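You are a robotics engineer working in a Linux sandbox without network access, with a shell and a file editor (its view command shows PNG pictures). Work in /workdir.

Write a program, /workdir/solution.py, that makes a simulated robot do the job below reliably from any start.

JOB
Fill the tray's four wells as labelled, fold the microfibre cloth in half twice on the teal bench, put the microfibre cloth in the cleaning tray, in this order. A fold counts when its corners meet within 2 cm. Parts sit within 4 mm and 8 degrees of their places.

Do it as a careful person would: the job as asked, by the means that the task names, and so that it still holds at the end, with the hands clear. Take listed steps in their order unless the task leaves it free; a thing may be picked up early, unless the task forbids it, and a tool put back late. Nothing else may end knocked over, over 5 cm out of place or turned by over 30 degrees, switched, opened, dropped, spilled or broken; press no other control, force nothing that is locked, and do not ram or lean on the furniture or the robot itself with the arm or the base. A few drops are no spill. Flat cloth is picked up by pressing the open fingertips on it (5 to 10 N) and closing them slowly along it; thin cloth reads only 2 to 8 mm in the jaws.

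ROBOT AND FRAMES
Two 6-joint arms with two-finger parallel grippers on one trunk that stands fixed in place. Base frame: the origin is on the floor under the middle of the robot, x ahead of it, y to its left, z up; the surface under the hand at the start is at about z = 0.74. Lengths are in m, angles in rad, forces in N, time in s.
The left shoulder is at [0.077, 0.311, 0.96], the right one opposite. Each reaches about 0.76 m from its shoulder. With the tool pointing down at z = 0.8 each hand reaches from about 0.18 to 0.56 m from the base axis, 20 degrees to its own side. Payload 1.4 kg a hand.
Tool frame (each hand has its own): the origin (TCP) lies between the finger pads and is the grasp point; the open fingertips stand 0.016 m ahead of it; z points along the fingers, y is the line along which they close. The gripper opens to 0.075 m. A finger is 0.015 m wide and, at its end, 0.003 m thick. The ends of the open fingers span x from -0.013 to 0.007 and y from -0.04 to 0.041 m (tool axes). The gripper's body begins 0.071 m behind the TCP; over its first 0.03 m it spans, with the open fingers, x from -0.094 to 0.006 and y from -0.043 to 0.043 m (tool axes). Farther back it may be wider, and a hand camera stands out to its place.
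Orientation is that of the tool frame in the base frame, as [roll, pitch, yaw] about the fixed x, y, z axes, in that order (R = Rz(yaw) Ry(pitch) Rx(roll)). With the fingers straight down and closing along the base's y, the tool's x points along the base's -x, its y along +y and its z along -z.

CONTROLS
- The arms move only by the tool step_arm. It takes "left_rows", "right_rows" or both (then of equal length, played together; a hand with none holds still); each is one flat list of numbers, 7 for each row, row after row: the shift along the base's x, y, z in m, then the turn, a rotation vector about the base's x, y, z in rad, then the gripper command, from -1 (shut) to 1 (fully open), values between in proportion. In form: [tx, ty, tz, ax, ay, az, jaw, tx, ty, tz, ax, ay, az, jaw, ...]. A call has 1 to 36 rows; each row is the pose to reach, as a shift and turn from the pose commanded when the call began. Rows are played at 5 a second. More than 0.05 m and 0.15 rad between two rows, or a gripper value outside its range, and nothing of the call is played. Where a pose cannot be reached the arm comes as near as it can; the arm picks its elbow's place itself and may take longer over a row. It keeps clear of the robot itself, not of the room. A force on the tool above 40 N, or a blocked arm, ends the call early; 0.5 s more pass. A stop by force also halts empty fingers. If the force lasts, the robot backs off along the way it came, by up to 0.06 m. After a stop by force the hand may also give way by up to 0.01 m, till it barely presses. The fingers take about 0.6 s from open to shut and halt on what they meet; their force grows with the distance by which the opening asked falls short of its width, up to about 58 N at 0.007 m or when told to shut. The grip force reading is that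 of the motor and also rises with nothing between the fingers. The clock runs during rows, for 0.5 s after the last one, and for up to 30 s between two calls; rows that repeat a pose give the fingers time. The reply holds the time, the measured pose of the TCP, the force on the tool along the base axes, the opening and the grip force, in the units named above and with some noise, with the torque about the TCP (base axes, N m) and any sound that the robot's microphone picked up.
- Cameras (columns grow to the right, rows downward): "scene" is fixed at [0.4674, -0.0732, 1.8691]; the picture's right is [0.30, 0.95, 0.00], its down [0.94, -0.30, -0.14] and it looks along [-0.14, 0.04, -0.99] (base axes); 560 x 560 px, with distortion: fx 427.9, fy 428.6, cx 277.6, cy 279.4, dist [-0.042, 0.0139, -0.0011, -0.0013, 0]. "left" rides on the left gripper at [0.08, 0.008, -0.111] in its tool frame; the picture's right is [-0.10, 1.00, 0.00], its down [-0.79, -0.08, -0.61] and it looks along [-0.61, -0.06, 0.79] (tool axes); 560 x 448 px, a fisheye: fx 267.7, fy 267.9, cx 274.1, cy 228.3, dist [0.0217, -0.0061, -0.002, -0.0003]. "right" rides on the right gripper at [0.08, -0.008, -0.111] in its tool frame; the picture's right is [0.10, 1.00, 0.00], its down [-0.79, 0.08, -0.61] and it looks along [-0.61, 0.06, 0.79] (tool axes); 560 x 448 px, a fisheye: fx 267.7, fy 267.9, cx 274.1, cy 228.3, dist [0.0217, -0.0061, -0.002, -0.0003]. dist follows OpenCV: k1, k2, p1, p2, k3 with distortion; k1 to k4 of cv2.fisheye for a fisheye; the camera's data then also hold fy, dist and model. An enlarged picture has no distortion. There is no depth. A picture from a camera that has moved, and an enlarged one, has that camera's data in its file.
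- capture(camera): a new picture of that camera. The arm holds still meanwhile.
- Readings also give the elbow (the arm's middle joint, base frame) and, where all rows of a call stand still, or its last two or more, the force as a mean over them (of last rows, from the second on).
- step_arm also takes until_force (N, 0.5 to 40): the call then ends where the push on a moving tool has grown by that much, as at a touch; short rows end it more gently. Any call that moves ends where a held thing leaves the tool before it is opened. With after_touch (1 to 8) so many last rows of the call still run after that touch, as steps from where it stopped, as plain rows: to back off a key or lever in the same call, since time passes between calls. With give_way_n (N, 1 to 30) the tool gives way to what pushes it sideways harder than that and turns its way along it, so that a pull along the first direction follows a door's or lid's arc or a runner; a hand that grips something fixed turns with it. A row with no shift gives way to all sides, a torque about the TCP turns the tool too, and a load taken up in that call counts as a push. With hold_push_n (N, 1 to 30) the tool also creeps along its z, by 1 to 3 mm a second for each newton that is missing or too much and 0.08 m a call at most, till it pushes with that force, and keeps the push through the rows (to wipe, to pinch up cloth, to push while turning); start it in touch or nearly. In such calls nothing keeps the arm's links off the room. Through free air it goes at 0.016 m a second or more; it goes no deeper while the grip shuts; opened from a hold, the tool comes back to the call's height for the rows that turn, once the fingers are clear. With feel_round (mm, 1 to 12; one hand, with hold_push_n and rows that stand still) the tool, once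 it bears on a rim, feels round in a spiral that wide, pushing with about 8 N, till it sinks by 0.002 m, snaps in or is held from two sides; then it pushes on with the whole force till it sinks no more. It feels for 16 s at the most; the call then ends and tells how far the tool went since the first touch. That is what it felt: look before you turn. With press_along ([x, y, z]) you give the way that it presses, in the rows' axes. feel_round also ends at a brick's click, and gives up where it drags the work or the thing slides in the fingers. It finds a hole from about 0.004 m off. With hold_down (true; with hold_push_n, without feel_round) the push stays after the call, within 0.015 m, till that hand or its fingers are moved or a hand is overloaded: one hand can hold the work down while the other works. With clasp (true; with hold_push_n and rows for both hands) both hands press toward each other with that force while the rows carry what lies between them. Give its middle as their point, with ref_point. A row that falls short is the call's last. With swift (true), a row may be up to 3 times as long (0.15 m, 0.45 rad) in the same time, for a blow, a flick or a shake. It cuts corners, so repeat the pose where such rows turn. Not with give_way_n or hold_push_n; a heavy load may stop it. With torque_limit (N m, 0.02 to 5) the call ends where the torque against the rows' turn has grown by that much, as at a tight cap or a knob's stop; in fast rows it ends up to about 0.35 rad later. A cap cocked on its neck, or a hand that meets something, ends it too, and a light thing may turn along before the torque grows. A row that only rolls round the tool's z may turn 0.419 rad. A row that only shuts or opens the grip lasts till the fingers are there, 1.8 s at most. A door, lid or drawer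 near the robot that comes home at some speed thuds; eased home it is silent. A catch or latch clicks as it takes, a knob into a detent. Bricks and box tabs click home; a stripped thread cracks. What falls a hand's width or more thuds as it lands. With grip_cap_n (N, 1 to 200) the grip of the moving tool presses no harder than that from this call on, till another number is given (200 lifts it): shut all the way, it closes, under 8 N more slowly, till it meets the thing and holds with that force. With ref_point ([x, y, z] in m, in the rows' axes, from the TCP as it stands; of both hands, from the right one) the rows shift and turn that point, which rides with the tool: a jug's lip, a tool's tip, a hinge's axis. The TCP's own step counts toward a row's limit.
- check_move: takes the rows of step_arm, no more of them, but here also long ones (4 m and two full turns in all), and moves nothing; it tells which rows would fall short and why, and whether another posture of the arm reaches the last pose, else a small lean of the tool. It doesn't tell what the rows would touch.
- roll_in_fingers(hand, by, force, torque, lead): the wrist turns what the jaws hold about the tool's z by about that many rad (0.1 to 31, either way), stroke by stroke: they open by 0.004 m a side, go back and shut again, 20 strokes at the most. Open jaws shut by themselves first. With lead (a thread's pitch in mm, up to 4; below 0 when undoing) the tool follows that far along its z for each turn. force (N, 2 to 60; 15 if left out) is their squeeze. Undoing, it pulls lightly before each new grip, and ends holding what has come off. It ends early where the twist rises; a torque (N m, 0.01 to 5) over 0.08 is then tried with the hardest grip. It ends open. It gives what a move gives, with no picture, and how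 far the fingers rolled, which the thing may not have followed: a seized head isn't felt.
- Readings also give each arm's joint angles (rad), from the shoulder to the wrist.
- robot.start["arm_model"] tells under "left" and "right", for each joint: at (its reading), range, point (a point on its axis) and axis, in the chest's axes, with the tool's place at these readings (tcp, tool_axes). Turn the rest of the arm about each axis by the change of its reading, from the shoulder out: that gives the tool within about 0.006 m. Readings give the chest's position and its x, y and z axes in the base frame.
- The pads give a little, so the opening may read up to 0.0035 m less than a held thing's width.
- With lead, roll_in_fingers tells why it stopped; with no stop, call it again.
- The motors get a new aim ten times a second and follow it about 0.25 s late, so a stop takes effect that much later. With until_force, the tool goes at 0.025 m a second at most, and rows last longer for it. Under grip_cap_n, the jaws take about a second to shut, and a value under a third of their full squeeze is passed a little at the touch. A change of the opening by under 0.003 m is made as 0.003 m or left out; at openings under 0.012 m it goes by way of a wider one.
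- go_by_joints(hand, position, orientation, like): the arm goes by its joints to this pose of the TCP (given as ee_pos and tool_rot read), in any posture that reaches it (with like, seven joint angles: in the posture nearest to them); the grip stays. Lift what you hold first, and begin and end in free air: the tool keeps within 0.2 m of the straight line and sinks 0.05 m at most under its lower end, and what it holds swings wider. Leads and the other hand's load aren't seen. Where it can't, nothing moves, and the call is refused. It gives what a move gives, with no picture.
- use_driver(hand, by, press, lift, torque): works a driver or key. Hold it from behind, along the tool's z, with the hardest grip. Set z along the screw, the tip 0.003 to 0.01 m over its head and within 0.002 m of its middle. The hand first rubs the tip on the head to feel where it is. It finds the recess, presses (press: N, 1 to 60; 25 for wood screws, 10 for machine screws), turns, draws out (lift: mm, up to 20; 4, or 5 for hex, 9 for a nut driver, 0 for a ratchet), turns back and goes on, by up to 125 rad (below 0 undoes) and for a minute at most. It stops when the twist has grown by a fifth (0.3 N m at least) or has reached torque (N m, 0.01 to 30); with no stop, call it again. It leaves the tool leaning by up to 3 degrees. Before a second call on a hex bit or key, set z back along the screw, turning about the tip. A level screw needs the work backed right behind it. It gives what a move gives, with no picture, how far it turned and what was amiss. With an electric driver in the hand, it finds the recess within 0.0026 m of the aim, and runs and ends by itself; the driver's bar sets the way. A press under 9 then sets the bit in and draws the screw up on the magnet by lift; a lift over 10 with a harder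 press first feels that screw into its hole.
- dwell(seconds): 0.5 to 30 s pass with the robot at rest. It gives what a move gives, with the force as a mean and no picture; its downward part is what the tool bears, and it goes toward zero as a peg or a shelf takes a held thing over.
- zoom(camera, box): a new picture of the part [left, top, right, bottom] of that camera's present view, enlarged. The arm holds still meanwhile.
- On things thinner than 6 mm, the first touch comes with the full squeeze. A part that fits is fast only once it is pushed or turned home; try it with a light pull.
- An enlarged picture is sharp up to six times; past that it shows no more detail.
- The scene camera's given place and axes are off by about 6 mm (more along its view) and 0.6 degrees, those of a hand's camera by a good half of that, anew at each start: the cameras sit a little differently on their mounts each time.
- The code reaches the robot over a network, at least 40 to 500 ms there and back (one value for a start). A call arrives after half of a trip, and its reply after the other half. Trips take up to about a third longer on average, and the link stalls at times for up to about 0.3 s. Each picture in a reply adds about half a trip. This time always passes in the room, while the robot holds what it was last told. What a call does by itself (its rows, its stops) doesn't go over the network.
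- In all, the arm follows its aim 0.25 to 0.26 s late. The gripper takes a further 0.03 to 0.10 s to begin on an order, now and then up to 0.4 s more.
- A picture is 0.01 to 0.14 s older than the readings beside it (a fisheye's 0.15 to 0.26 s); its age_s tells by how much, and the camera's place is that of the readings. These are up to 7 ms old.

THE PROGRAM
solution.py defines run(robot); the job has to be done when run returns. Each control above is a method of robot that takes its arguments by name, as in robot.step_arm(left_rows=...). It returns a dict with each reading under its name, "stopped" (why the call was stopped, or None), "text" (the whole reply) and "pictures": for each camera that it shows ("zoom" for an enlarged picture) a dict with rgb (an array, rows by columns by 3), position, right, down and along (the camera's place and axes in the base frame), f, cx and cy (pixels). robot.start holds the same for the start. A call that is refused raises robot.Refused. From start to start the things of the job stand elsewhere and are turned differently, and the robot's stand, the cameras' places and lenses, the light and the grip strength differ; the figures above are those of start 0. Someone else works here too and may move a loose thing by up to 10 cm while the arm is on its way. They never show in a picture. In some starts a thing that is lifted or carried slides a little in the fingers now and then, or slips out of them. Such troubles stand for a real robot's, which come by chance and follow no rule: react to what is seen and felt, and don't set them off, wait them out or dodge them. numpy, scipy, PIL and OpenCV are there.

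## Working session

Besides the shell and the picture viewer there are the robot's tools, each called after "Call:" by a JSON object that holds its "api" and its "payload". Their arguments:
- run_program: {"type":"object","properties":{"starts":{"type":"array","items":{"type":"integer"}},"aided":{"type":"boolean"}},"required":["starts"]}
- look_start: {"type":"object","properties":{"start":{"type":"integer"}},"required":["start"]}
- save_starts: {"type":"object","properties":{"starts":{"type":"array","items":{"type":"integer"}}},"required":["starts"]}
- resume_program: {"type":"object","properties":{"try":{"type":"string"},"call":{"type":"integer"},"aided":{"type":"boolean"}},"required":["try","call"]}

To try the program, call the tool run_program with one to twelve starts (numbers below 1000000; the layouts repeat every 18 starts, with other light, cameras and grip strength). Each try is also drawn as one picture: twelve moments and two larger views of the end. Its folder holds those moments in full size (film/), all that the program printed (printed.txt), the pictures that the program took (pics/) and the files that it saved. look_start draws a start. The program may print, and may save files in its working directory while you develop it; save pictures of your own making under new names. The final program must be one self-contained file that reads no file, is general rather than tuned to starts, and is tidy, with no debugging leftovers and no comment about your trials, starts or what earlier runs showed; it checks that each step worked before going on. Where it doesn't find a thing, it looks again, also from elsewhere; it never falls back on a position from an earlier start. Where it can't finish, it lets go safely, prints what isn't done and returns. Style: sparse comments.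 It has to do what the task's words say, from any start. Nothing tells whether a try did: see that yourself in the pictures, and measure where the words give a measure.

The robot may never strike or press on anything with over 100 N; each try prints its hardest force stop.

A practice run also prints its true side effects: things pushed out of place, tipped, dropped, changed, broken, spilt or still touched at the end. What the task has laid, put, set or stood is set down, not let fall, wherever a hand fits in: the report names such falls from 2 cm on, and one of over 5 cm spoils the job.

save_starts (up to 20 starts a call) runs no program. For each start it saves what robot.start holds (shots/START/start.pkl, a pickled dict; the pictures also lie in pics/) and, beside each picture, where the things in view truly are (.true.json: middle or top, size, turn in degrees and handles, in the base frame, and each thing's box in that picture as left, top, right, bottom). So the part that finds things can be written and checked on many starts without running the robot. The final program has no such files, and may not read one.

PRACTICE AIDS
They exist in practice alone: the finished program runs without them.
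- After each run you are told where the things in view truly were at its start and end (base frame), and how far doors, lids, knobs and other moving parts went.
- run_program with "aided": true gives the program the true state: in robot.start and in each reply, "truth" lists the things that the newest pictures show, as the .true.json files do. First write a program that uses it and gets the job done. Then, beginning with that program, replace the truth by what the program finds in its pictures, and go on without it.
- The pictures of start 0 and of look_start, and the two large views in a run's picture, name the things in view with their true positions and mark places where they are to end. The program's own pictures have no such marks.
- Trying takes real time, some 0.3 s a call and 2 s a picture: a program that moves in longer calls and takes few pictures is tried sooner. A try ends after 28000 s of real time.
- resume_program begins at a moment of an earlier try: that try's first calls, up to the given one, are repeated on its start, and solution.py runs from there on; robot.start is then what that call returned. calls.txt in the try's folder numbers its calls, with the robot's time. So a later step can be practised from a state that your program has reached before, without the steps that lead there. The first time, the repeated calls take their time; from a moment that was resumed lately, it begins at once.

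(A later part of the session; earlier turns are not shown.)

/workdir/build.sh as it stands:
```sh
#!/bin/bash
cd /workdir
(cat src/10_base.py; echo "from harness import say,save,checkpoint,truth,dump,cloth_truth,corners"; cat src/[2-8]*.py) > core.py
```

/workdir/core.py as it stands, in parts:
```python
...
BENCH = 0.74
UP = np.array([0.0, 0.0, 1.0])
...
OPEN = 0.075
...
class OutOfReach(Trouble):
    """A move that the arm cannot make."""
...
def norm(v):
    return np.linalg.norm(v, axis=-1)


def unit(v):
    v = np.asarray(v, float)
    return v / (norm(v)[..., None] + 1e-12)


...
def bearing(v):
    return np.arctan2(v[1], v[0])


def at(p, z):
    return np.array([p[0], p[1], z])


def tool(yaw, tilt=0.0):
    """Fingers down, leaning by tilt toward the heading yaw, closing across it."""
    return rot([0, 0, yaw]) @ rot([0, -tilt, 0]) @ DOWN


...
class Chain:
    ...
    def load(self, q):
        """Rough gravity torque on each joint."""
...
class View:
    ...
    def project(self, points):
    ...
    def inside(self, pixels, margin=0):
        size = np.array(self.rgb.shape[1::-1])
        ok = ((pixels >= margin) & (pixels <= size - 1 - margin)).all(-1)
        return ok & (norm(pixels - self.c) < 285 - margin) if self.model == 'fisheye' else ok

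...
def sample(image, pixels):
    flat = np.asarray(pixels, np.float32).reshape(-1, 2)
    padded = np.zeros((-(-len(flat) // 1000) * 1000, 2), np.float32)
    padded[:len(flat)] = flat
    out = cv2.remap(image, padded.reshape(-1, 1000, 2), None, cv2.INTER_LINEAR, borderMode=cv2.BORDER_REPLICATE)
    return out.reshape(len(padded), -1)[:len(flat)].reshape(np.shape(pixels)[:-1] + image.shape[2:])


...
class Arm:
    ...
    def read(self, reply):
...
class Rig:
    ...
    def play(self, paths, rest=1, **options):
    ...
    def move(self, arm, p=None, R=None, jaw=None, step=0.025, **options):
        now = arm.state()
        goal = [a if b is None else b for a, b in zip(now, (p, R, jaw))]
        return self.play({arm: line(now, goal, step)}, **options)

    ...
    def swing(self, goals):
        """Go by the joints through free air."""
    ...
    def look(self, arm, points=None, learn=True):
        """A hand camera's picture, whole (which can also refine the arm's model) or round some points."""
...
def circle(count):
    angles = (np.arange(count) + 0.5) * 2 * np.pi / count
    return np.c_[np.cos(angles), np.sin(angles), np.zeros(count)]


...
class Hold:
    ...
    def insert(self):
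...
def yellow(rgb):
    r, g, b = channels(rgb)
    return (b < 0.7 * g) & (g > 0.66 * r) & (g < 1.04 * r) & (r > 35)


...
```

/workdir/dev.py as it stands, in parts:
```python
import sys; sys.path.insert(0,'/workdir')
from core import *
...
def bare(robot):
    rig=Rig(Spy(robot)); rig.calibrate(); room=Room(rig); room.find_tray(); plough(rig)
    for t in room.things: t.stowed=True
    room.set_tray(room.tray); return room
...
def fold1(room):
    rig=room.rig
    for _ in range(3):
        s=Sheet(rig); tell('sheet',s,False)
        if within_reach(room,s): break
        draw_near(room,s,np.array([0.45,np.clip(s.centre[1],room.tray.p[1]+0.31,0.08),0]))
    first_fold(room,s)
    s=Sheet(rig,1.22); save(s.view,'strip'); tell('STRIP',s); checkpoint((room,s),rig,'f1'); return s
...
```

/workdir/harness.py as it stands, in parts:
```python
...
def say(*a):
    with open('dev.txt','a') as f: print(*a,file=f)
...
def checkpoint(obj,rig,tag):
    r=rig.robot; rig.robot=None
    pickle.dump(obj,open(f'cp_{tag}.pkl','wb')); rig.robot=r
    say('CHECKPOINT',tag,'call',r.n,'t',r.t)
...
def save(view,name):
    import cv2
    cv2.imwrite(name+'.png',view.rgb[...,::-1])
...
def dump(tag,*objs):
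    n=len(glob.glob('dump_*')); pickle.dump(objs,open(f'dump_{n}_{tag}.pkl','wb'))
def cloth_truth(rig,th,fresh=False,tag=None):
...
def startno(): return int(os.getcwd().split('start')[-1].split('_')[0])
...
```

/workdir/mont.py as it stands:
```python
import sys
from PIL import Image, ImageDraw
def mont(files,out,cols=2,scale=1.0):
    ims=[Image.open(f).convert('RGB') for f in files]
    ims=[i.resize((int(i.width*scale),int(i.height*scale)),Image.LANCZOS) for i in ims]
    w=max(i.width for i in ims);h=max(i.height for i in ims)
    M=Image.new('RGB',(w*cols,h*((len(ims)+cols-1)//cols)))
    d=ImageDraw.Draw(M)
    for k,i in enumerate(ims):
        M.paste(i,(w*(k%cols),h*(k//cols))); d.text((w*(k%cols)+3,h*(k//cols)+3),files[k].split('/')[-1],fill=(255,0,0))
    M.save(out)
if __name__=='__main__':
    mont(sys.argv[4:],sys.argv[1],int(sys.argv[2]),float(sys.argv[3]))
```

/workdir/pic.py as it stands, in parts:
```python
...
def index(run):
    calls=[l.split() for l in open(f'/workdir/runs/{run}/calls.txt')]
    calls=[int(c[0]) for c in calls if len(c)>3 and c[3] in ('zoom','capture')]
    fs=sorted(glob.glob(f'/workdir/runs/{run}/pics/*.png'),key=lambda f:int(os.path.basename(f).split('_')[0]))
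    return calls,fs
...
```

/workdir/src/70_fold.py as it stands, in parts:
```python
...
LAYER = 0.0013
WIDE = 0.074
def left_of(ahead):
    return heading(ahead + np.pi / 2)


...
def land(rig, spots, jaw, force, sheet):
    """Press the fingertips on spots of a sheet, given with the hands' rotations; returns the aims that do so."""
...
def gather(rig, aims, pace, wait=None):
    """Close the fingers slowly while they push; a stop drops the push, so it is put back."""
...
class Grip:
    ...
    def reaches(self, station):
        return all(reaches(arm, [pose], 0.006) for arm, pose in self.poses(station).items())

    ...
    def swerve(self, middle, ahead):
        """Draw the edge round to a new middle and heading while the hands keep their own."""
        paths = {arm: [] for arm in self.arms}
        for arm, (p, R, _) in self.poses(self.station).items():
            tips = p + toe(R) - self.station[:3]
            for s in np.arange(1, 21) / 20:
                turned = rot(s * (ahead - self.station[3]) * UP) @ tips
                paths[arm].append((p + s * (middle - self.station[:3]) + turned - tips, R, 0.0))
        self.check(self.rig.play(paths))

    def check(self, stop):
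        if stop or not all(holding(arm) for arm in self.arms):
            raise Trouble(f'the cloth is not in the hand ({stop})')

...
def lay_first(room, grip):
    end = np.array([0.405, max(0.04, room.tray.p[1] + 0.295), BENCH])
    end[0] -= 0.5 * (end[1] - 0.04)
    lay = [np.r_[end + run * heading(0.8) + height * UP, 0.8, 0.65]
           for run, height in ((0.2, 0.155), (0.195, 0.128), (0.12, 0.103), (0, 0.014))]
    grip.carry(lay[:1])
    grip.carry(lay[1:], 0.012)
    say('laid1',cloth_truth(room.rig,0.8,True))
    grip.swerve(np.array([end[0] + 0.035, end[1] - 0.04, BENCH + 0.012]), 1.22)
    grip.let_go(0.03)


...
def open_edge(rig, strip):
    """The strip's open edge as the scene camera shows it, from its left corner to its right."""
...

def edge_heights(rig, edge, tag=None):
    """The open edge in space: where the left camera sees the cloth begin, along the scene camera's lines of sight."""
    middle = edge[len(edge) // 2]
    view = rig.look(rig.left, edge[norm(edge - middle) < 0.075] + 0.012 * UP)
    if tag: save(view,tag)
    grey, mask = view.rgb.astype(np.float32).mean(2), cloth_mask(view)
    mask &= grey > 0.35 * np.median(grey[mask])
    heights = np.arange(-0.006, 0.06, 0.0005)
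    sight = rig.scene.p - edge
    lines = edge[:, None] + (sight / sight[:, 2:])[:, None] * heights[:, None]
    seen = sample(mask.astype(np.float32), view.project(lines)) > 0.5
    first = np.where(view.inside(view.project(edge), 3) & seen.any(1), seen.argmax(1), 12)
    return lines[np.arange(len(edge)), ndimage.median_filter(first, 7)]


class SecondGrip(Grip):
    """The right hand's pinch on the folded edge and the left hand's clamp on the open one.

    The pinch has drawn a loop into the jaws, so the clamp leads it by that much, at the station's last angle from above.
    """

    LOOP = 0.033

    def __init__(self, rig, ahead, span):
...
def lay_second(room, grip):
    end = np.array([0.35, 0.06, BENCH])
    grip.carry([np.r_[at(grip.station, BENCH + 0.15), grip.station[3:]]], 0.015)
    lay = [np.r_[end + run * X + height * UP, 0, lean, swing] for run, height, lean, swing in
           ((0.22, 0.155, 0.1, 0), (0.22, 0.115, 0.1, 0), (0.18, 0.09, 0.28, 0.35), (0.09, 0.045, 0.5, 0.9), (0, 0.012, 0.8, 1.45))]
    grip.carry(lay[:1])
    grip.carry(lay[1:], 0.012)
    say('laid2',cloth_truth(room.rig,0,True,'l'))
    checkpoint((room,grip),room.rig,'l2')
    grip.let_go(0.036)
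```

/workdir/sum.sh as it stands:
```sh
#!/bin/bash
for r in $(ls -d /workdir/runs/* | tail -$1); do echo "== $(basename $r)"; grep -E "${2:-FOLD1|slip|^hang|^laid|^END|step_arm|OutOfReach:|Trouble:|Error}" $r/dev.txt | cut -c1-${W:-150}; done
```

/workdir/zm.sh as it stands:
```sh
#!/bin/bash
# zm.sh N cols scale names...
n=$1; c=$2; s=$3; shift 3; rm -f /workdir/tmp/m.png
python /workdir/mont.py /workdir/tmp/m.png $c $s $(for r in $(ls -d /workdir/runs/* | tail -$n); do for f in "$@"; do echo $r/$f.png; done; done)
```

```bash
cd /workdir; python - <<'E'
s=open('src/70_fold.py').read()
s=s.replace('''    end = np.array([0.405, max(0.04, room.tray.p[1] + 0.295), BENCH])
    end[0] -= 0.5 * (end[1] - 0.04)
''','''    end = np.array([0.412, np.clip(room.tray.p[1] + 0.335, 0.04, 0.075), BENCH])
''')
s=s.replace('''        self.check(self.rig.play(paths))

''','''        self.station[3] = ahead
        self.check(self.rig.play(paths))

''')
s=s.replace("end = np.array([0.35, 0.06, BENCH])","end = np.array([0.365, 0.06, BENCH])")
a=s.index('def edge_heights'); b=s.index('class SecondGrip')
s=s[:a]+'''def face_edge(rig, middle, ahead):
    """Bring the left camera in front of the open edge."""
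    arm = rig.left
    for turn in ahead + np.arange(0, 1, 0.05):
        pose = at(middle, 0.82) + 0.09 * left_of(turn), tool(turn - np.pi / 2, 0.7), OPEN
        if reaches(arm, [pose], 0.01):
            rig.swing({arm: pose})
            rig.look(arm)
            return
    raise OutOfReach('the left hand cannot reach the open edge')


def edge_in_space(rig, edge, tag=None):
    """Where the left camera sees the cloth begin, along the scene camera's lines of sight to the edge."""
    middle = edge[len(edge) // 2]
    view = rig.look(rig.left, edge[norm(edge - middle) < 0.075] + 0.012 * UP)
    if tag: save(view,tag)
    _, g, b = cv2.GaussianBlur(view.rgb.astype(np.float32), (0, 0), 1.2).transpose(2, 0, 1)
    heights = np.arange(-0.006, 0.06, 0.0005)
    sight = rig.scene.p - edge
    lines = edge[:, None] + (sight / sight[:, 2:])[:, None] * heights[:, None]
    seen = sample((b + 2 < 0.75 * g).astype(np.float32), view.project(lines)) > 0.5
    first = np.where(view.inside(view.project(edge), 3) & seen.any(1), seen.argmax(1), 12)
    out = lines[np.arange(len(edge)), ndimage.median_filter(first, 7)]
    if tag:
        im=view.rgb.copy()
        for u in view.project(out): cv2.circle(im,tuple(int(k) for k in u),1,(255,0,0),-1)
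        cv2.imwrite(tag+'_m.png',im[...,::-1]); dump(tag,edge,out,view)
    return out


'''+s[b:]
open('src/70_fold.py','w').write(s)
E
./build.sh; cat > solution.py <<'E'
import sys; sys.path.insert(0,'/workdir')
from dev import *
@guarded
def run(robot):
    room=bare(robot); strip=fold1(room); rig=room.rig; arm=rig.right
    spot = at(strip.centre - (strip.depth / 2 - 0.02) * strip.along, BENCH + 2 * LAYER)
    gather(rig, land(rig, {arm: (spot, tool(bearing(strip.along), 0.6))}, WIDE, 9, strip), 0.012)
    say('pinched',round(arm.opening*1e3,1),cloth_truth(rig,bearing(strip.along),True))
    checkpoint((room,strip),rig,'o')
    p,R=arm.pose(); ahead=bearing(strip.along)-np.pi/2
    face_edge(rig,strip.centre+strip.depth/2*strip.along,ahead)
    steps=[(0,0),(30,0),(50,0),(70,0),(70,10),(70,20)] if startno()%2 else [(0,0),(15,10),(15,20),(30,20),(30,30),(45,30)]
    for k,(up,back) in enumerate(steps):
        if k: rig.move(arm,p+up*1e-3*UP-back*1e-3*strip.along,R,0.0,step=0.008)
        edge=open_edge(rig,strip); S=edge_in_space(rig,edge,'a%d'%k)
        u=unit(edge[-1]-edge[0]); s=(S-(edge[0]+edge[-1])/2)@u
        say('step',up,back,'sep',int(norm(edge[-1]-edge[0])*1e3),'h',[int((S[np.abs(s-x).argmin(),2]-BENCH)*1e3) for x in np.arange(-0.04,0.041,0.008)],cloth_truth(rig,ahead)[:20])
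E
```

```text
(no output)
```

Call:
{"api": "run_program", "payload": {"starts": [307,310,317,318,319,320,321,324], "aided": true}}

```text
start 307: the program ran to its end; ended at 208 s after 115 calls; force stops 0; side effects: ct blower on the floor; ct bottle on the floor; ct brush on the floor; ct cloth is still touched; ct bottle was dropped, not set down; ct blower was dropped, not set down; picture: runs/148_start307/film.png
truly, at the start (base frame, m): air blower middle [0.397, 0.367, 0.792], turned -165.0 degrees; screen cleaner middle [0.509, 0.387, 0.794], turned -177.0 degrees; dust brush middle [0.598, 0.407, 0.781], turned 33.0 degrees; swab tube middle [0.481, 0.241, 0.779], turned -53.0 degrees; microfibre cloth middle [0.521, 0.056, 0.742], its own corners [[0.339, 0.185, 0.741], [0.389, -0.124, 0.741], [0.703, -0.069, 0.741], [0.652, 0.231, 0.741]], 99% lying open; teal bench top [0.598, -0.275, 0.74], turned -90.0 degrees; tray top [0.413, -0.265, 0.744], turned -90.0 degrees; cleaning tray middle [0.45, -0.265, 0.754], turned -90.0 degrees
truly, at the end (base frame, m): swab tube middle [0.586, 0.398, 0.749], turned 25.0 degrees; microfibre cloth middle [0.445, 0.05, 0.767], its own corners [[0.365, 0.148, 0.741], [0.572, 0.06, 0.741], [0.572, 0.06, 0.743], [0.366, 0.145, 0.743]], 30% lying open; teal bench top [0.598, -0.275, 0.74], turned -90.0 degrees; tray top [0.413, -0.265, 0.744], turned -90.0 degrees; cleaning tray middle [0.45, -0.265, 0.754], turned -90.0 degrees

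start 310: the program ran to its end; ended at 217 s after 93 calls; force stops 0; side effects: ct cloth is still touched; picture: runs/148_start310/film.png
truly, at the start (base frame, m): air blower middle [0.396, 0.413, 0.792], turned -144.0 degrees; screen cleaner middle [0.246, 0.412, 0.794], turned 70.0 degrees; dust brush middle [0.322, 0.306, 0.781], turned 153.0 degrees; swab tube middle [0.263, 0.275, 0.779], turned -58.0 degrees; microfibre cloth middle [0.447, 0.114, 0.742], its own corners [[0.288, 0.27, 0.741], [0.288, -0.043, 0.741], [0.607, -0.039, 0.741], [0.604, 0.266, 0.741]], 98% lying open; teal bench top [0.498, -0.225, 0.74], turned -90.0 degrees; tray top [0.313, -0.215, 0.744], turned -90.0 degrees; cleaning tray middle [0.35, -0.215, 0.754], turned -90.0 degrees
truly, at the end (base frame, m): air blower middle [0.39, 0.509, 0.792], turned -145.0 degrees; screen cleaner middle [0.246, 0.412, 0.794], turned 70.0 degrees; dust brush middle [0.369, 0.465, 0.753], turned 106.0 degrees; swab tube middle [0.263, 0.275, 0.779], turned -58.0 degrees; microfibre cloth middle [0.455, 0.044, 0.756], its own corners [[0.355, 0.157, 0.741], [0.602, 0.055, 0.741], [0.6, 0.053, 0.743], [0.362, 0.147, 0.743]], 37% lying open; teal bench top [0.498, -0.225, 0.74], turned -90.0 degrees; tray top [0.313, -0.215, 0.744], turned -90.0 degrees; cleaning tray middle [0.35, -0.215, 0.754], turned -90.0 degrees

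start 317: the program ran to its end; ended at 138 s after 88 calls; force stops 0; side effects: ct cloth is still touched; picture: runs/148_start317/film.png
truly, at the start (base frame, m): air blower middle [0.444, 0.444, 0.792], turned -100.0 degrees; screen cleaner middle [0.265, 0.491, 0.794], turned -112.0 degrees; dust brush middle [0.248, 0.429, 0.781], turned -83.0 degrees; swab tube middle [0.235, 0.329, 0.779], turned -120.0 degrees; microfibre cloth middle [0.398, 0.103, 0.742], its own corners [[0.239, 0.259, 0.741], [0.239, -0.054, 0.741], [0.558, -0.049, 0.741], [0.554, 0.256, 0.741]], 96% lying open; teal bench top [0.498, -0.225, 0.74], turned -90.0 degrees; tray top [0.313, -0.215, 0.744], turned -90.0 degrees; cleaning tray middle [0.35, -0.215, 0.754], turned -90.0 degrees
truly, at the end (base frame, m): air blower middle [0.444, 0.444, 0.792], turned -100.0 degrees; screen cleaner middle [0.265, 0.491, 0.794], turned -112.0 degrees; dust brush middle [0.248, 0.429, 0.781], turned -83.0 degrees; swab tube middle [0.235, 0.329, 0.779], turned -120.0 degrees; microfibre cloth middle [0.444, 0.056, 0.764], its own corners [[0.351, 0.147, 0.741], [0.58, 0.067, 0.741], [0.579, 0.067, 0.743], [0.354, 0.146, 0.743]], 32% lying open; teal bench top [0.498, -0.225, 0.74], turned -90.0 degrees; tray top [0.313, -0.215, 0.744], turned -90.0 degrees; cleaning tray middle [0.35, -0.215, 0.754], turned -90.0 degrees

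start 318: the program ran to its end; ended at 215 s after 121 calls; force stops 0; side effects: ct bottle on the floor; ct brush on the floor; ct cloth is still touched; picture: runs/148_start318/film.png
truly, at the start (base frame, m): air blower middle [0.65, 0.352, 0.792], turned -174.0 degrees; screen cleaner middle [0.367, 0.382, 0.794], turned -34.0 degrees; dust brush middle [0.416, 0.292, 0.781], turned 70.0 degrees; swab tube middle [0.402, 0.221, 0.779], turned -109.0 degrees; microfibre cloth middle [0.565, 0.003, 0.742], its own corners [[0.384, 0.132, 0.741], [0.432, -0.176, 0.741], [0.746, -0.123, 0.741], [0.696, 0.178, 0.741]], 99% lying open; teal bench top [0.648, -0.325, 0.74], turned -90.0 degrees; tray top [0.463, -0.315, 0.744], turned -90.0 degrees; cleaning tray middle [0.5, -0.315, 0.754], turned -90.0 degrees
truly, at the end (base frame, m): air blower middle [0.65, 0.352, 0.792], turned -174.0 degrees; screen cleaner middle [0.469, 0.664, 0.018], turned -64.0 degrees; swab tube middle [0.325, 0.219, 0.749], turned 168.0 degrees; microfibre cloth middle [0.448, 0.006, 0.758], its own corners [[0.34, 0.103, 0.741], [0.59, 0.026, 0.741], [0.591, 0.026, 0.743], [0.346, 0.096, 0.743]], 36% lying open; teal bench top [0.648, -0.325, 0.74], turned -90.0 degrees; tray top [0.463, -0.315, 0.744], turned -90.0 degrees; cleaning tray middle [0.5, -0.315, 0.754], turned -90.0 degrees

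start 319: the program ran to its end; ended at 196 s after 100 calls; force stops 1, the hardest at 40 N; side effects: ct blower on the floor; ct cloth is still touched; picture: runs/148_start319/film.png
truly, at the start (base frame, m): air blower middle [0.428, 0.336, 0.792], turned -25.0 degrees; screen cleaner middle [0.496, 0.273, 0.794], turned 86.0 degrees; dust brush middle [0.635, 0.372, 0.781], turned 60.0 degrees; swab tube middle [0.427, 0.242, 0.779], turned -82.0 degrees; microfibre cloth middle [0.448, 0.062, 0.742], its own corners [[0.271, 0.198, 0.741], [0.309, -0.113, 0.741], [0.625, -0.07, 0.741], [0.585, 0.232, 0.741]], 99% lying open; teal bench top [0.598, -0.275, 0.74], turned -90.0 degrees; tray top [0.413, -0.265, 0.744], turned -90.0 degrees; cleaning tray middle [0.45, -0.265, 0.754], turned -90.0 degrees
truly, at the end (base frame, m): air blower middle [0.489, 0.843, 0.021], turned -17.0 degrees; screen cleaner middle [0.506, 0.318, 0.794], turned 27.0 degrees; dust brush middle [0.635, 0.372, 0.781], turned 60.0 degrees; swab tube middle [0.341, 0.335, 0.749], turned 140.0 degrees; microfibre cloth middle [0.454, 0.05, 0.77], its own corners [[0.373, 0.142, 0.741], [0.573, 0.08, 0.741], [0.574, 0.081, 0.743], [0.374, 0.138, 0.743]], 30% lying open; teal bench top [0.598, -0.275, 0.74], turned -90.0 degrees; tray top [0.413, -0.265, 0.744], turned -90.0 degrees; cleaning tray middle [0.45, -0.265, 0.754], turned -90.0 degrees

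start 320: the program ran to its end; ended at 211 s after 104 calls; force stops 0; side effects: ct blower on the floor; ct swabs on the floor; ct bottle on the floor; ct brush on the floor; ct cloth is still touched; ct blower was dropped, not set down; picture: runs/148_start320/film.png
truly, at the start (base frame, m): air blower middle [0.584, 0.35, 0.792], turned -96.0 degrees; screen cleaner middle [0.354, 0.275, 0.794], turned -32.0 degrees; dust brush middle [0.619, 0.184, 0.781], turned 59.0 degrees; swab tube middle [0.491, 0.25, 0.779], turned -61.0 degrees; microfibre cloth middle [0.489, -0.041, 0.742], its own corners [[0.31, 0.091, 0.741], [0.353, -0.218, 0.741], [0.668, -0.17, 0.741], [0.623, 0.131, 0.741]], 99% lying open; teal bench top [0.598, -0.375, 0.74], turned -90.0 degrees; tray top [0.413, -0.365, 0.744], turned -90.0 degrees; cleaning tray middle [0.45, -0.365, 0.754], turned -90.0 degrees
truly, at the end (base frame, m): microfibre cloth middle [0.444, 0.012, 0.754], its own corners [[0.344, 0.118, 0.741], [0.591, 0.022, 0.741], [0.59, 0.021, 0.743], [0.346, 0.115, 0.743]], 36% lying open; teal bench top [0.598, -0.375, 0.74], turned -90.0 degrees; tray top [0.413, -0.365, 0.744], turned -90.0 degrees; cleaning tray middle [0.45, -0.365, 0.754], turned -90.0 degrees

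start 321: the program ran to its end; ended at 252 s after 116 calls; force stops 0; side effects: ct bottle on the floor; ct brush on the floor; ct cloth is still touched; picture: runs/148_start321/film.png
truly, at the start (base frame, m): air blower middle [0.669, 0.266, 0.792], turned -78.0 degrees; screen cleaner middle [0.451, 0.274, 0.794], turned 174.0 degrees; dust brush middle [0.303, 0.259, 0.781], turned 77.0 degrees; swab tube middle [0.464, 0.15, 0.779], turned -97.0 degrees; microfibre cloth middle [0.502, -0.039, 0.742], its own corners [[0.316, 0.084, 0.741], [0.375, -0.223, 0.741], [0.688, -0.159, 0.741], [0.627, 0.14, 0.741]], 99% lying open; teal bench top [0.598, -0.375, 0.74], turned -90.0 degrees; tray top [0.413, -0.365, 0.744], turned -90.0 degrees; cleaning tray middle [0.45, -0.365, 0.754], turned -90.0 degrees
truly, at the end (base frame, m): air blower middle [0.669, 0.266, 0.792], turned -78.0 degrees; swab tube middle [0.548, 0.327, 0.749], turned 17.0 degrees; microfibre cloth middle [0.45, 0.021, 0.767], its own corners [[0.363, 0.124, 0.741], [0.58, 0.049, 0.741], [0.575, 0.045, 0.743], [0.372, 0.116, 0.743]], 33% lying open; teal bench top [0.598, -0.375, 0.74], turned -90.0 degrees; tray top [0.413, -0.365, 0.744], turned -90.0 degrees; cleaning tray middle [0.45, -0.365, 0.754], turned -90.0 degrees

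start 324: the program ran to its end; ended at 170 s after 100 calls; force stops 0; side effects: ct blower on the floor; ct bottle on the floor; ct cloth is still touched; ct blower was dropped, not set down; ct bottle was dropped, not set down; picture: runs/148_start324/film.png
truly, at the start (base frame, m): air blower middle [0.46, 0.302, 0.792], turned -76.0 degrees; screen cleaner middle [0.413, 0.219, 0.794], turned 173.0 degrees; dust brush middle [0.685, 0.184, 0.781], turned -142.0 degrees; swab tube middle [0.502, 0.137, 0.779], turned -75.0 degrees; microfibre cloth middle [0.491, -0.045, 0.742], its own corners [[0.299, 0.068, 0.741], [0.374, -0.235, 0.741], [0.683, -0.155, 0.741], [0.607, 0.14, 0.741]], 99% lying open; teal bench top [0.598, -0.375, 0.74], turned -90.0 degrees; tray top [0.413, -0.365, 0.744], turned -90.0 degrees; cleaning tray middle [0.45, -0.365, 0.754], turned -90.0 degrees
truly, at the end (base frame, m): air blower middle [0.15, 0.939, 0.021], turned 162.0 degrees; dust brush middle [0.685, 0.184, 0.781], turned -142.0 degrees; swab tube middle [0.563, 0.24, 0.749], turned 6.0 degrees; microfibre cloth middle [0.446, 0.008, 0.755], its own corners [[0.359, 0.127, 0.741], [0.594, -0.009, 0.741], [0.587, -0.014, 0.743], [0.362, 0.125, 0.743]], 36% lying open; teal bench top [0.598, -0.375, 0.74], turned -90.0 degrees; tray top [0.413, -0.365, 0.744], turned -90.0 degrees; cleaning tray middle [0.45, -0.365, 0.754], turned -90.0 degrees
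```

```bash
cd /workdir; W=130 ./sum.sh 8 "^STRIP|^step|Error|Trouble:|Reach:|out of reach"; ./zm.sh 8 6 0.42 a0_m a1_m a2_m a3_m a4_m a5_m
```

```text
== 148_start307
STRIP [463.  78.] [139. 315.  67.  45.] True max 317 pairs  3  3 along [-1  2  4 -4] across [ 159 -158 -158  158] up [1 1 3 3] mid
step 0 0 sep 303 h [1, 2, 6, 9, 5, 1, 1, 1, 0, 0, 0] max 304 pairs  3  2 
step 30 0 sep 291 h [1, 3, 7, 17, 6, 2, 1, 1, 1, 1, 1] max 292 pairs  4  2 
step 50 0 sep 278 h [2, 7, 18, 18, 13, 13, 9, 7, 4, 2, 1] max 279 pairs  3  2 
step 70 0 sep 256 h [10, 12, 25, 24, 24, 32, 28, 20, 11, 8, 4] max 258 pairs  4  2 
step 70 10 sep 239 h [9, 9, 13, 20, 18, 17, 40, 14, 6, 2, 1] max 240 pairs  4  2 
step 70 20 sep 224 h [7, 7, 8, 13, 14, 16, 18, 5, 2, 1, 1] max 224 pairs  3  2 
== 148_start310
STRIP [470.  81.] [140. 312.  69.  46.] True max 319 pairs  5  3 along [-1  2  2 -3] across [ 160 -156 -159  156] up [1 1 3 3] mid
step 0 0 sep 313 h [1, 1, 2, 3, 4, 5, 5, 5, 4, 3, 2] max 312 pairs 11  4 
step 15 10 sep 306 h [1, 1, 1, 5, 10, 15, 13, 8, 4, 2, 2] max 305 pairs 12  4 
step 15 20 sep 296 h [2, 2, 2, 6, 12, 23, 17, 7, 3, 2, 2] max 296 pairs 12  3 
step 30 20 sep 291 h [2, 2, 6, 9, 19, 25, 19, 6, 3, 2, 2] max 291 pairs 12  3 
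step 30 30 sep 280 h [2, 2, 6, 7, 20, 29, 13, 3, 2, 2, 2] max 279 pairs 12  3 
step 45 30 sep 267 h [2, 2, 3, 13, 26, 40, 34, 12, 4, 2, 2] max 267 pairs 11  3 
== 148_start317
STRIP [450.  89.] [142. 285.  69.  41.] False max 317 pairs  3  3 along [ 1 -1  1  0] across [ 159 -157 -159  157] up [1 1 3 3] mi
step 0 0 sep 264 h [2, 2, 2, 2, 3, 4, 5, 3, 2, 2, 1] max 308 pairs  3  2 
step 30 0 sep 265 h [2, 2, 2, 3, 5, 10, 8, 3, 2, 2, 2] max 303 pairs  3  2 
step 50 0 sep 264 h [2, 2, 5, 12, 18, 17, 8, 4, 2, 2, 1] max 291 pairs  3  2 
step 70 0 sep 255 h [5, 11, 21, 38, 36, 23, 12, 6, 3, 1, 1] max 267 pairs  3  2 
step 70 10 sep 253 h [5, 11, 39, 25, 24, 7, 3, 1, 1, 1, 1] max 253 pairs  3  2 
step 70 20 sep 241 h [1, 12, 15, 22, 7, 3, 1, 1, 1, 1, 1] max 242 pairs  3  2 
== 148_start318
STRIP [467.  46.] [140. 317.  69.  45.] True max 318 pairs  4  4 along [-1  0  3 -3] across [ 159 -156 -159  156] up [1 1 3 3] mid
step 0 0 sep 301 h [1, 2, 7, 12, 5, 1, 1, 1, 1, 1, 1] max 302 pairs  7  2 
step 15 10 sep 290 h [1, 1, 3, 11, 2, 1, 1, 1, 1, 1, 1] max 291 pairs  8  2 
step 15 20 sep 283 h [1, 2, 4, 12, 3, 1, 1, 1, 1, 1, 1] max 283 pairs  8  2 
step 30 20 sep 280 h [1, 2, 7, 18, 5, 2, 1, 1, 1, 1, 1] max 280 pairs  8  2 
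step 30 30 sep 268 h [1, 1, 3, 10, 3, 1, 1, 1, 1, 1, 1] max 268 pairs  8  2 
step 45 30 sep 262 h [2, 4, 10, 22, 13, 9, 5, 2, 1, 1, 1] max 262 pairs  9  2 
== 148_start319
STRIP [462.  74.] [140. 318.  71.  45.] True max 317 pairs  5  2 along [ 0  2  3 -5] across [ 159 -158 -159  158] up [1 1 3 3] mid
step 0 0 sep 306 h [2, 3, 3, 4, 6, 7, 7, 6, 4, 3, 2] max 306 pairs  4  2 
step 30 0 sep 290 h [2, 2, 3, 6, 12, 23, 14, 8, 3, 3, 3] max 290 pairs  4  3 
step 50 0 sep 271 h [3, 4, 10, 26, 27, 21, 19, 17, 8, 4, 3] max 272 pairs  4  2 
step 70 0 sep 246 h [4, 7, 18, 23, 22, 27, 47, 25, 16, 11, 8] max 244 pairs  4  2 
step 70 10 sep 228 h [3, 10, 15, 22, 21, 26, 38, 20, 14, 9, 5] max 228 pairs  4  2 
step 70 20 sep 210 h [6, 7, 9, 14, 18, 28, 17, 11, 7, 4, 3] max 210 pairs  4  2 
== 148_start320
STRIP [461.  48.] [140. 313.  68.  45.] True max 318 pairs  4  4 along [-2  1  5 -5] across [ 159 -157 -159  157] up [1 1 3 3] mid
step 0 0 sep 307 h [2, 2, 3, 2, 3, 3, 2, 2, 1, 1, 1] max 308 pairs  4  2 
step 15 10 sep 296 h [2, 3, 3, 4, 7, 12, 5, 2, 2, 2, 1] max 298 pairs  4  2 
step 15 20 sep 287 h [2, 2, 4, 4, 4, 10, 5, 2, 2, 2, 2] max 288 pairs  4  2 
step 30 20 sep 280 h [2, 2, 2, 5, 7, 16, 7, 3, 2, 1, 1] max 280 pairs  4  2 
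step 30 30 sep 271 h [2, 2, 2, 5, 6, 15, 4, 2, 1, 1, 1] max 271 pairs  4  2 
step 45 30 sep 263 h [2, 4, 6, 6, 6, 10, 3, 2, 1, 1, 1] max 265 pairs  4  2 
== 148_start321
STRIP [462.  43.] [144. 309.  69.  46.] True max 317 pairs  3  5 along [ 0 -1  3 -1] across [ 159 -157 -159  157] up [1 1 3 3] mid
step 0 0 sep 311 h [1, 1, 1, 2, 3, 5, 6, 7, 7, 5, 3] max 312 pairs 10  6 
step 30 0 sep 298 h [1, 2, 5, 10, 16, 23, 24, 23, 17, 9, 3] max 298 pairs 10  7 
step 50 0 sep 287 h [3, 7, 15, 23, 17, 21, 19, 31, 23, 13, 8] max 287 pairs 11  7 
step 70 0 sep 263 h [5, 10, 19, 19, 20, 25, 52, 48, 27, 17, 8] max 263 pairs 11  7 
step 70 10 sep 246 h [2, 4, 8, 13, 15, 54, 56, 33, 16, 12, 8] max 245 pairs 12  7 
step 70 20 sep 230 h [1, 2, 4, 7, 10, 55, 59, 19, 13, 10, 6] max 229 pairs 11  6 
== 148_start324
   [65 step_arm t=119.7] ['left hand out of reach, approached as far as the arm can: row 1 (row 1: the arm would meet the other ar
STRIP [467.  45.] [140. 317.  70.  45.] True max 318 pairs  3  2 along [ 0  1  0 -1] across [ 160 -158 -159  157] up [1 1 3 3] mid
step 0 0 sep 304 h [4, 8, 11, 12, 7, 2, 1, 1, 1, 1, 1] max 306 pairs  4  9 
step 15 10 sep 298 h [3, 8, 14, 16, 6, 2, 1, 1, 1, 1, 1] max 299 pairs  3  9 
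step 15 20 sep 288 h [2, 7, 17, 15, 5, 1, 1, 1, 1, 1, 1] max 290 pairs  4  8 
step 30 20 sep 286 h [3, 10, 20, 25, 8, 2, 1, 1, 1, 1, 1] max 287 pairs  4  9 
step 30 30 sep 275 h [2, 3, 19, 28, 6, 1, 1, 1, 1, 1, 1] max 277 pairs  4  9 
step 45 30 sep 270 h [4, 10, 31, 36, 10, 3, 1, 1, 1, 1, 1] max 271 pairs  4  8 
```

View /workdir/tmp/m.png

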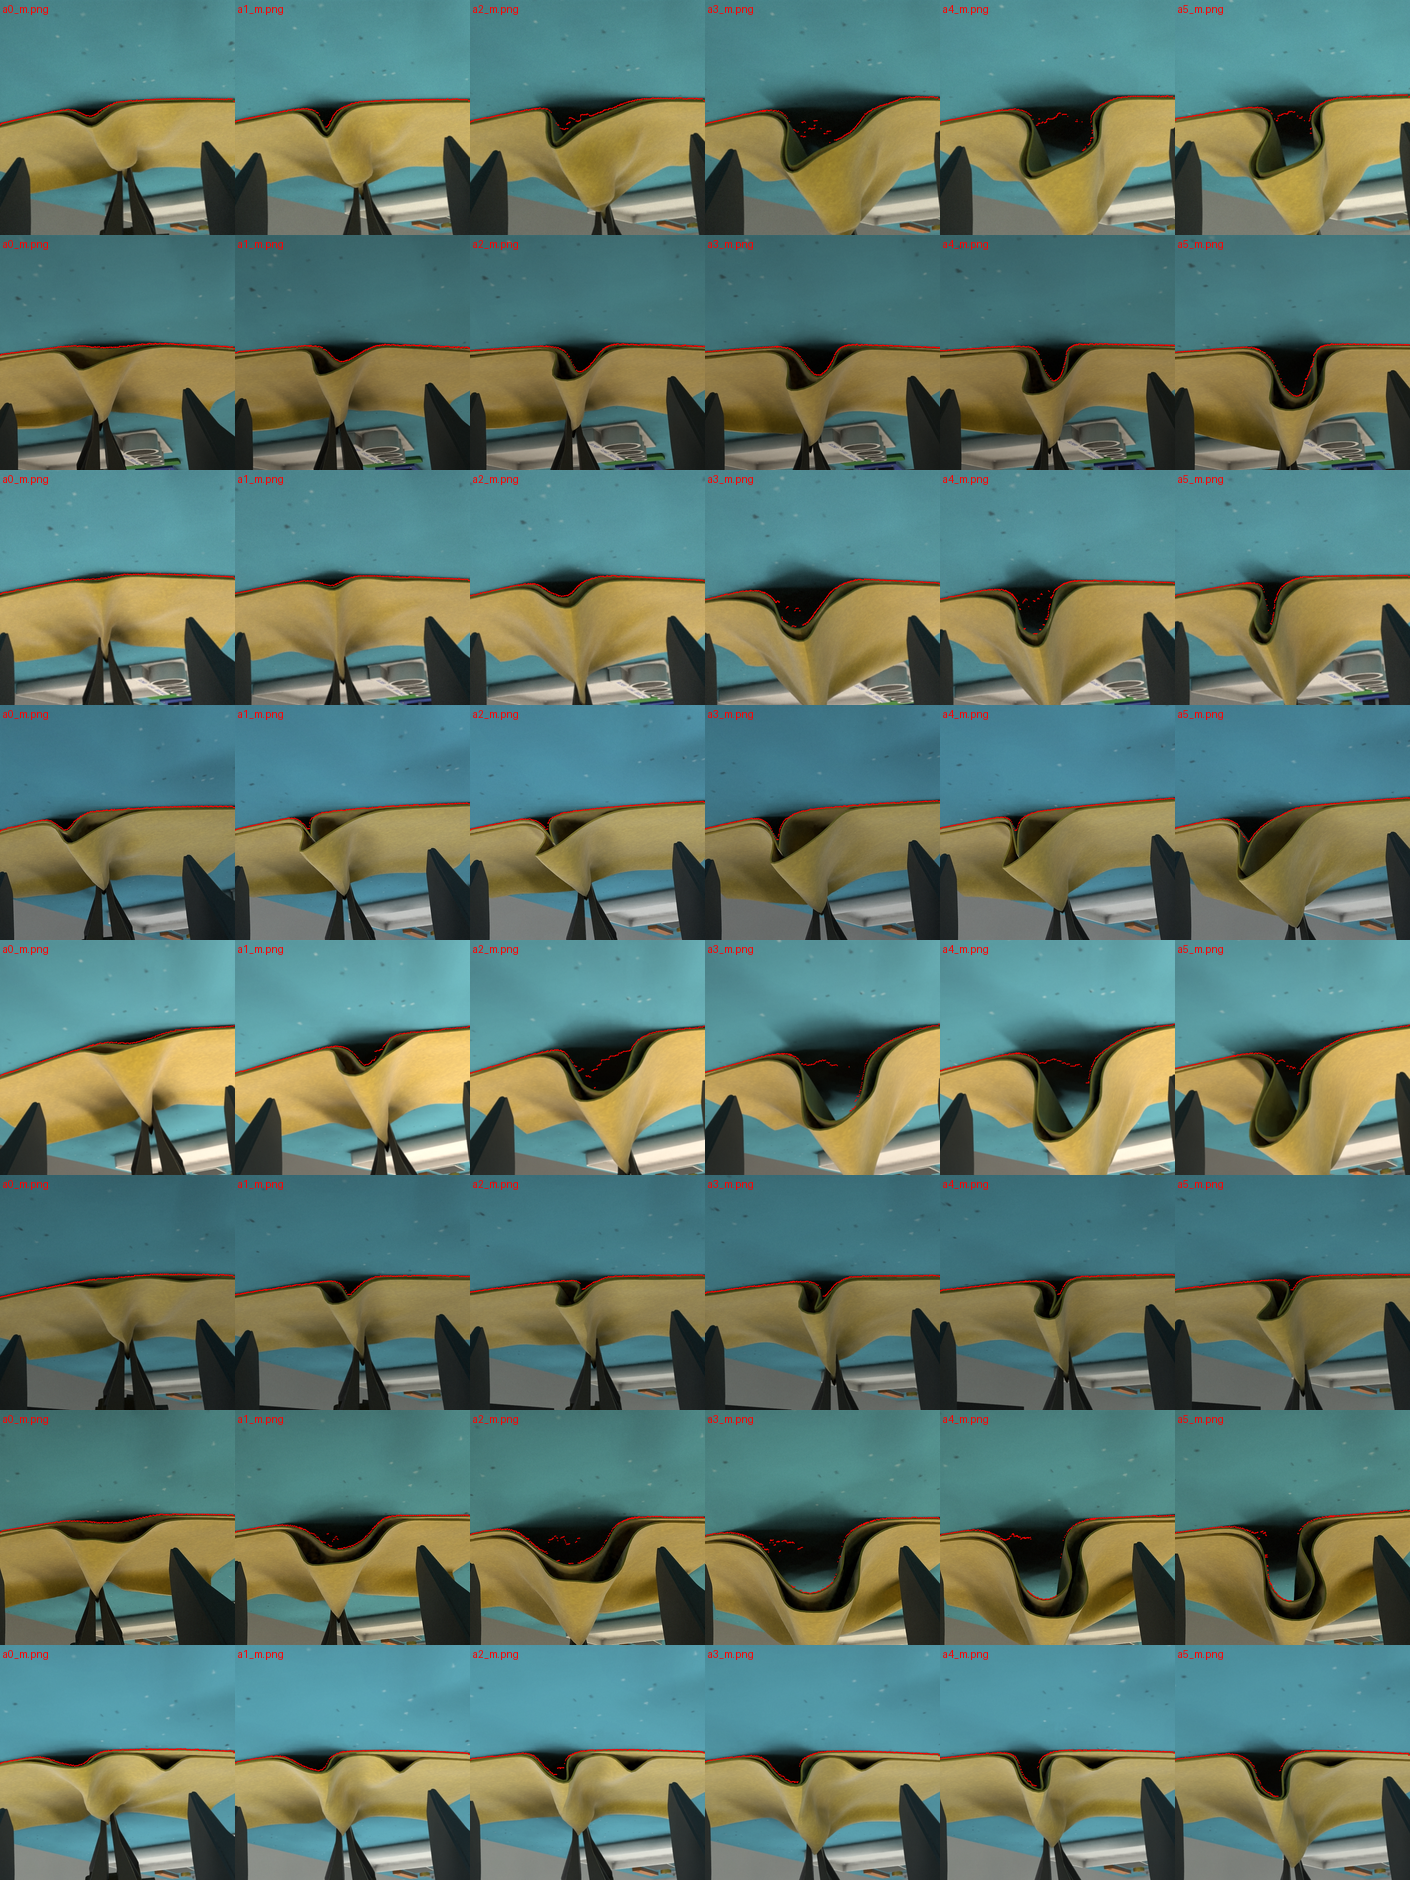

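```bash
cd /workdir
cat > tmp/t.py <<'E'
import sys,pickle,glob; sys.path.insert(0,'/workdir')
from core import *
import core
ims=[]
def trace(edge,view,cam):
    r, g, b = cv2.GaussianBlur(view.rgb.astype(np.float32), (0, 0), 1.2).transpose(2, 0, 1)
    cloth=yellow(view.rgb); level=np.median(g[cloth])
    heights = np.arange(-0.006, 0.07, 0.0005)
    sight = cam - edge
    lines = edge[:, None] + (sight / sight[:, 2:])[:, None] * heights[:, None]
    outs=[]
    for mask in ((b + 2 < 0.75 * g)&(g>0.13*level), (r>0.97*g)&(b<0.7*g)&(g>0.45*level)):
        seen = sample(mask.astype(np.float32), view.project(lines)) > 0.5
        seen=ndimage.binary_opening(seen,np.ones((1,2)))
        first = np.where(view.inside(view.project(edge), 3) & seen.any(1), seen.argmax(1), 12)
        outs.append(lines[np.arange(len(edge)), ndimage.median_filter(first, 7)])
    return outs,level
for run,ks in (('307',(2,3)),('317',(2,3)),('319',(2,3)),('321',(2,3)),('310',(5,)),('318',(5,)),('320',(5,)),('324',(5,))):
    room,strip=pickle.load(open('/workdir/runs/148_start%s/cp_o.pkl'%run,'rb'))
    for k in ks:
        edge,out,view=pickle.load(open(glob.glob('/workdir/runs/148_start%s/dump_*_a%d.pkl'%(run,k))[0],'rb'))
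        (B,T),level=trace(edge,view,room.rig.scene.p)
        im=view.rgb.copy(); u=unit(edge[-1]-edge[0]); res=[]
        for S,col in ((B,(255,0,0)),(T,(0,0,255))):
            for q in view.project(S): cv2.circle(im,tuple(int(k) for k in q),1,col,-1)
            S=ndimage.gaussian_filter1d(S,3,axis=0,mode='nearest'); s=np.r_[0,np.cumsum(norm(np.diff(S,axis=0)))]
            i=np.searchsorted(s,s[-1]/2); cv2.circle(im,tuple(int(k) for k in view.project(S[i])),7,col,2)
            res+=[int(s[-1]*1e3),round((S[i]-(edge[0]+edge[-1])/2)@u*1e3,1),int((S[i,2]-BENCH)*1e3)]
        print(run,k,int(level),len(edge),res); ims.append(cv2.resize(im[::-1,::-1],None,fx=0.62,fy=0.62,interpolation=cv2.INTER_AREA))
cv2.imwrite('/workdir/tmp/m.png',np.vstack([np.hstack(ims[i:i+4]) for i in (0,4,8)])[...,::-1])
E
python tmp/t.py
```

```text
307 2 140 734 [306, np.float64(-7.6), 16, 314, np.float64(-9.4), 25]
307 3 135 693 [308, np.float64(-9.0), 36, 315, np.float64(-13.5), 40]
317 2 150 674 [289, np.float64(-0.1), 18, 293, np.float64(0.0), 25]
317 3 143 708 [308, np.float64(-5.1), 32, 320, np.float64(-5.6), 35]
319 2 169 648 [318, np.float64(-1.3), 41, 319, np.float64(-4.6), 41]
319 3 159 603 [320, np.float64(-4.8), 60, 323, np.float64(-8.7), 60]
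321 2 133 687 [321, np.float64(2.9), 34, 333, np.float64(9.4), 34]
321 3 133 665 [325, np.float64(5.8), 52, 325, np.float64(5.7), 52]
310 5 123 753 [320, np.float64(-0.1), 40, 350, np.float64(12.9), 43]
318 5 117 620 [281, np.float64(-5.8), 12, 293, np.float64(-10.4), 16]
320 5 114 689 [278, np.float64(-1.6), 12, 319, np.float64(-8.4), 13]
324 5 134 711 [322, np.float64(-10.1), 14, 325, np.float64(-9.3), 16]
```

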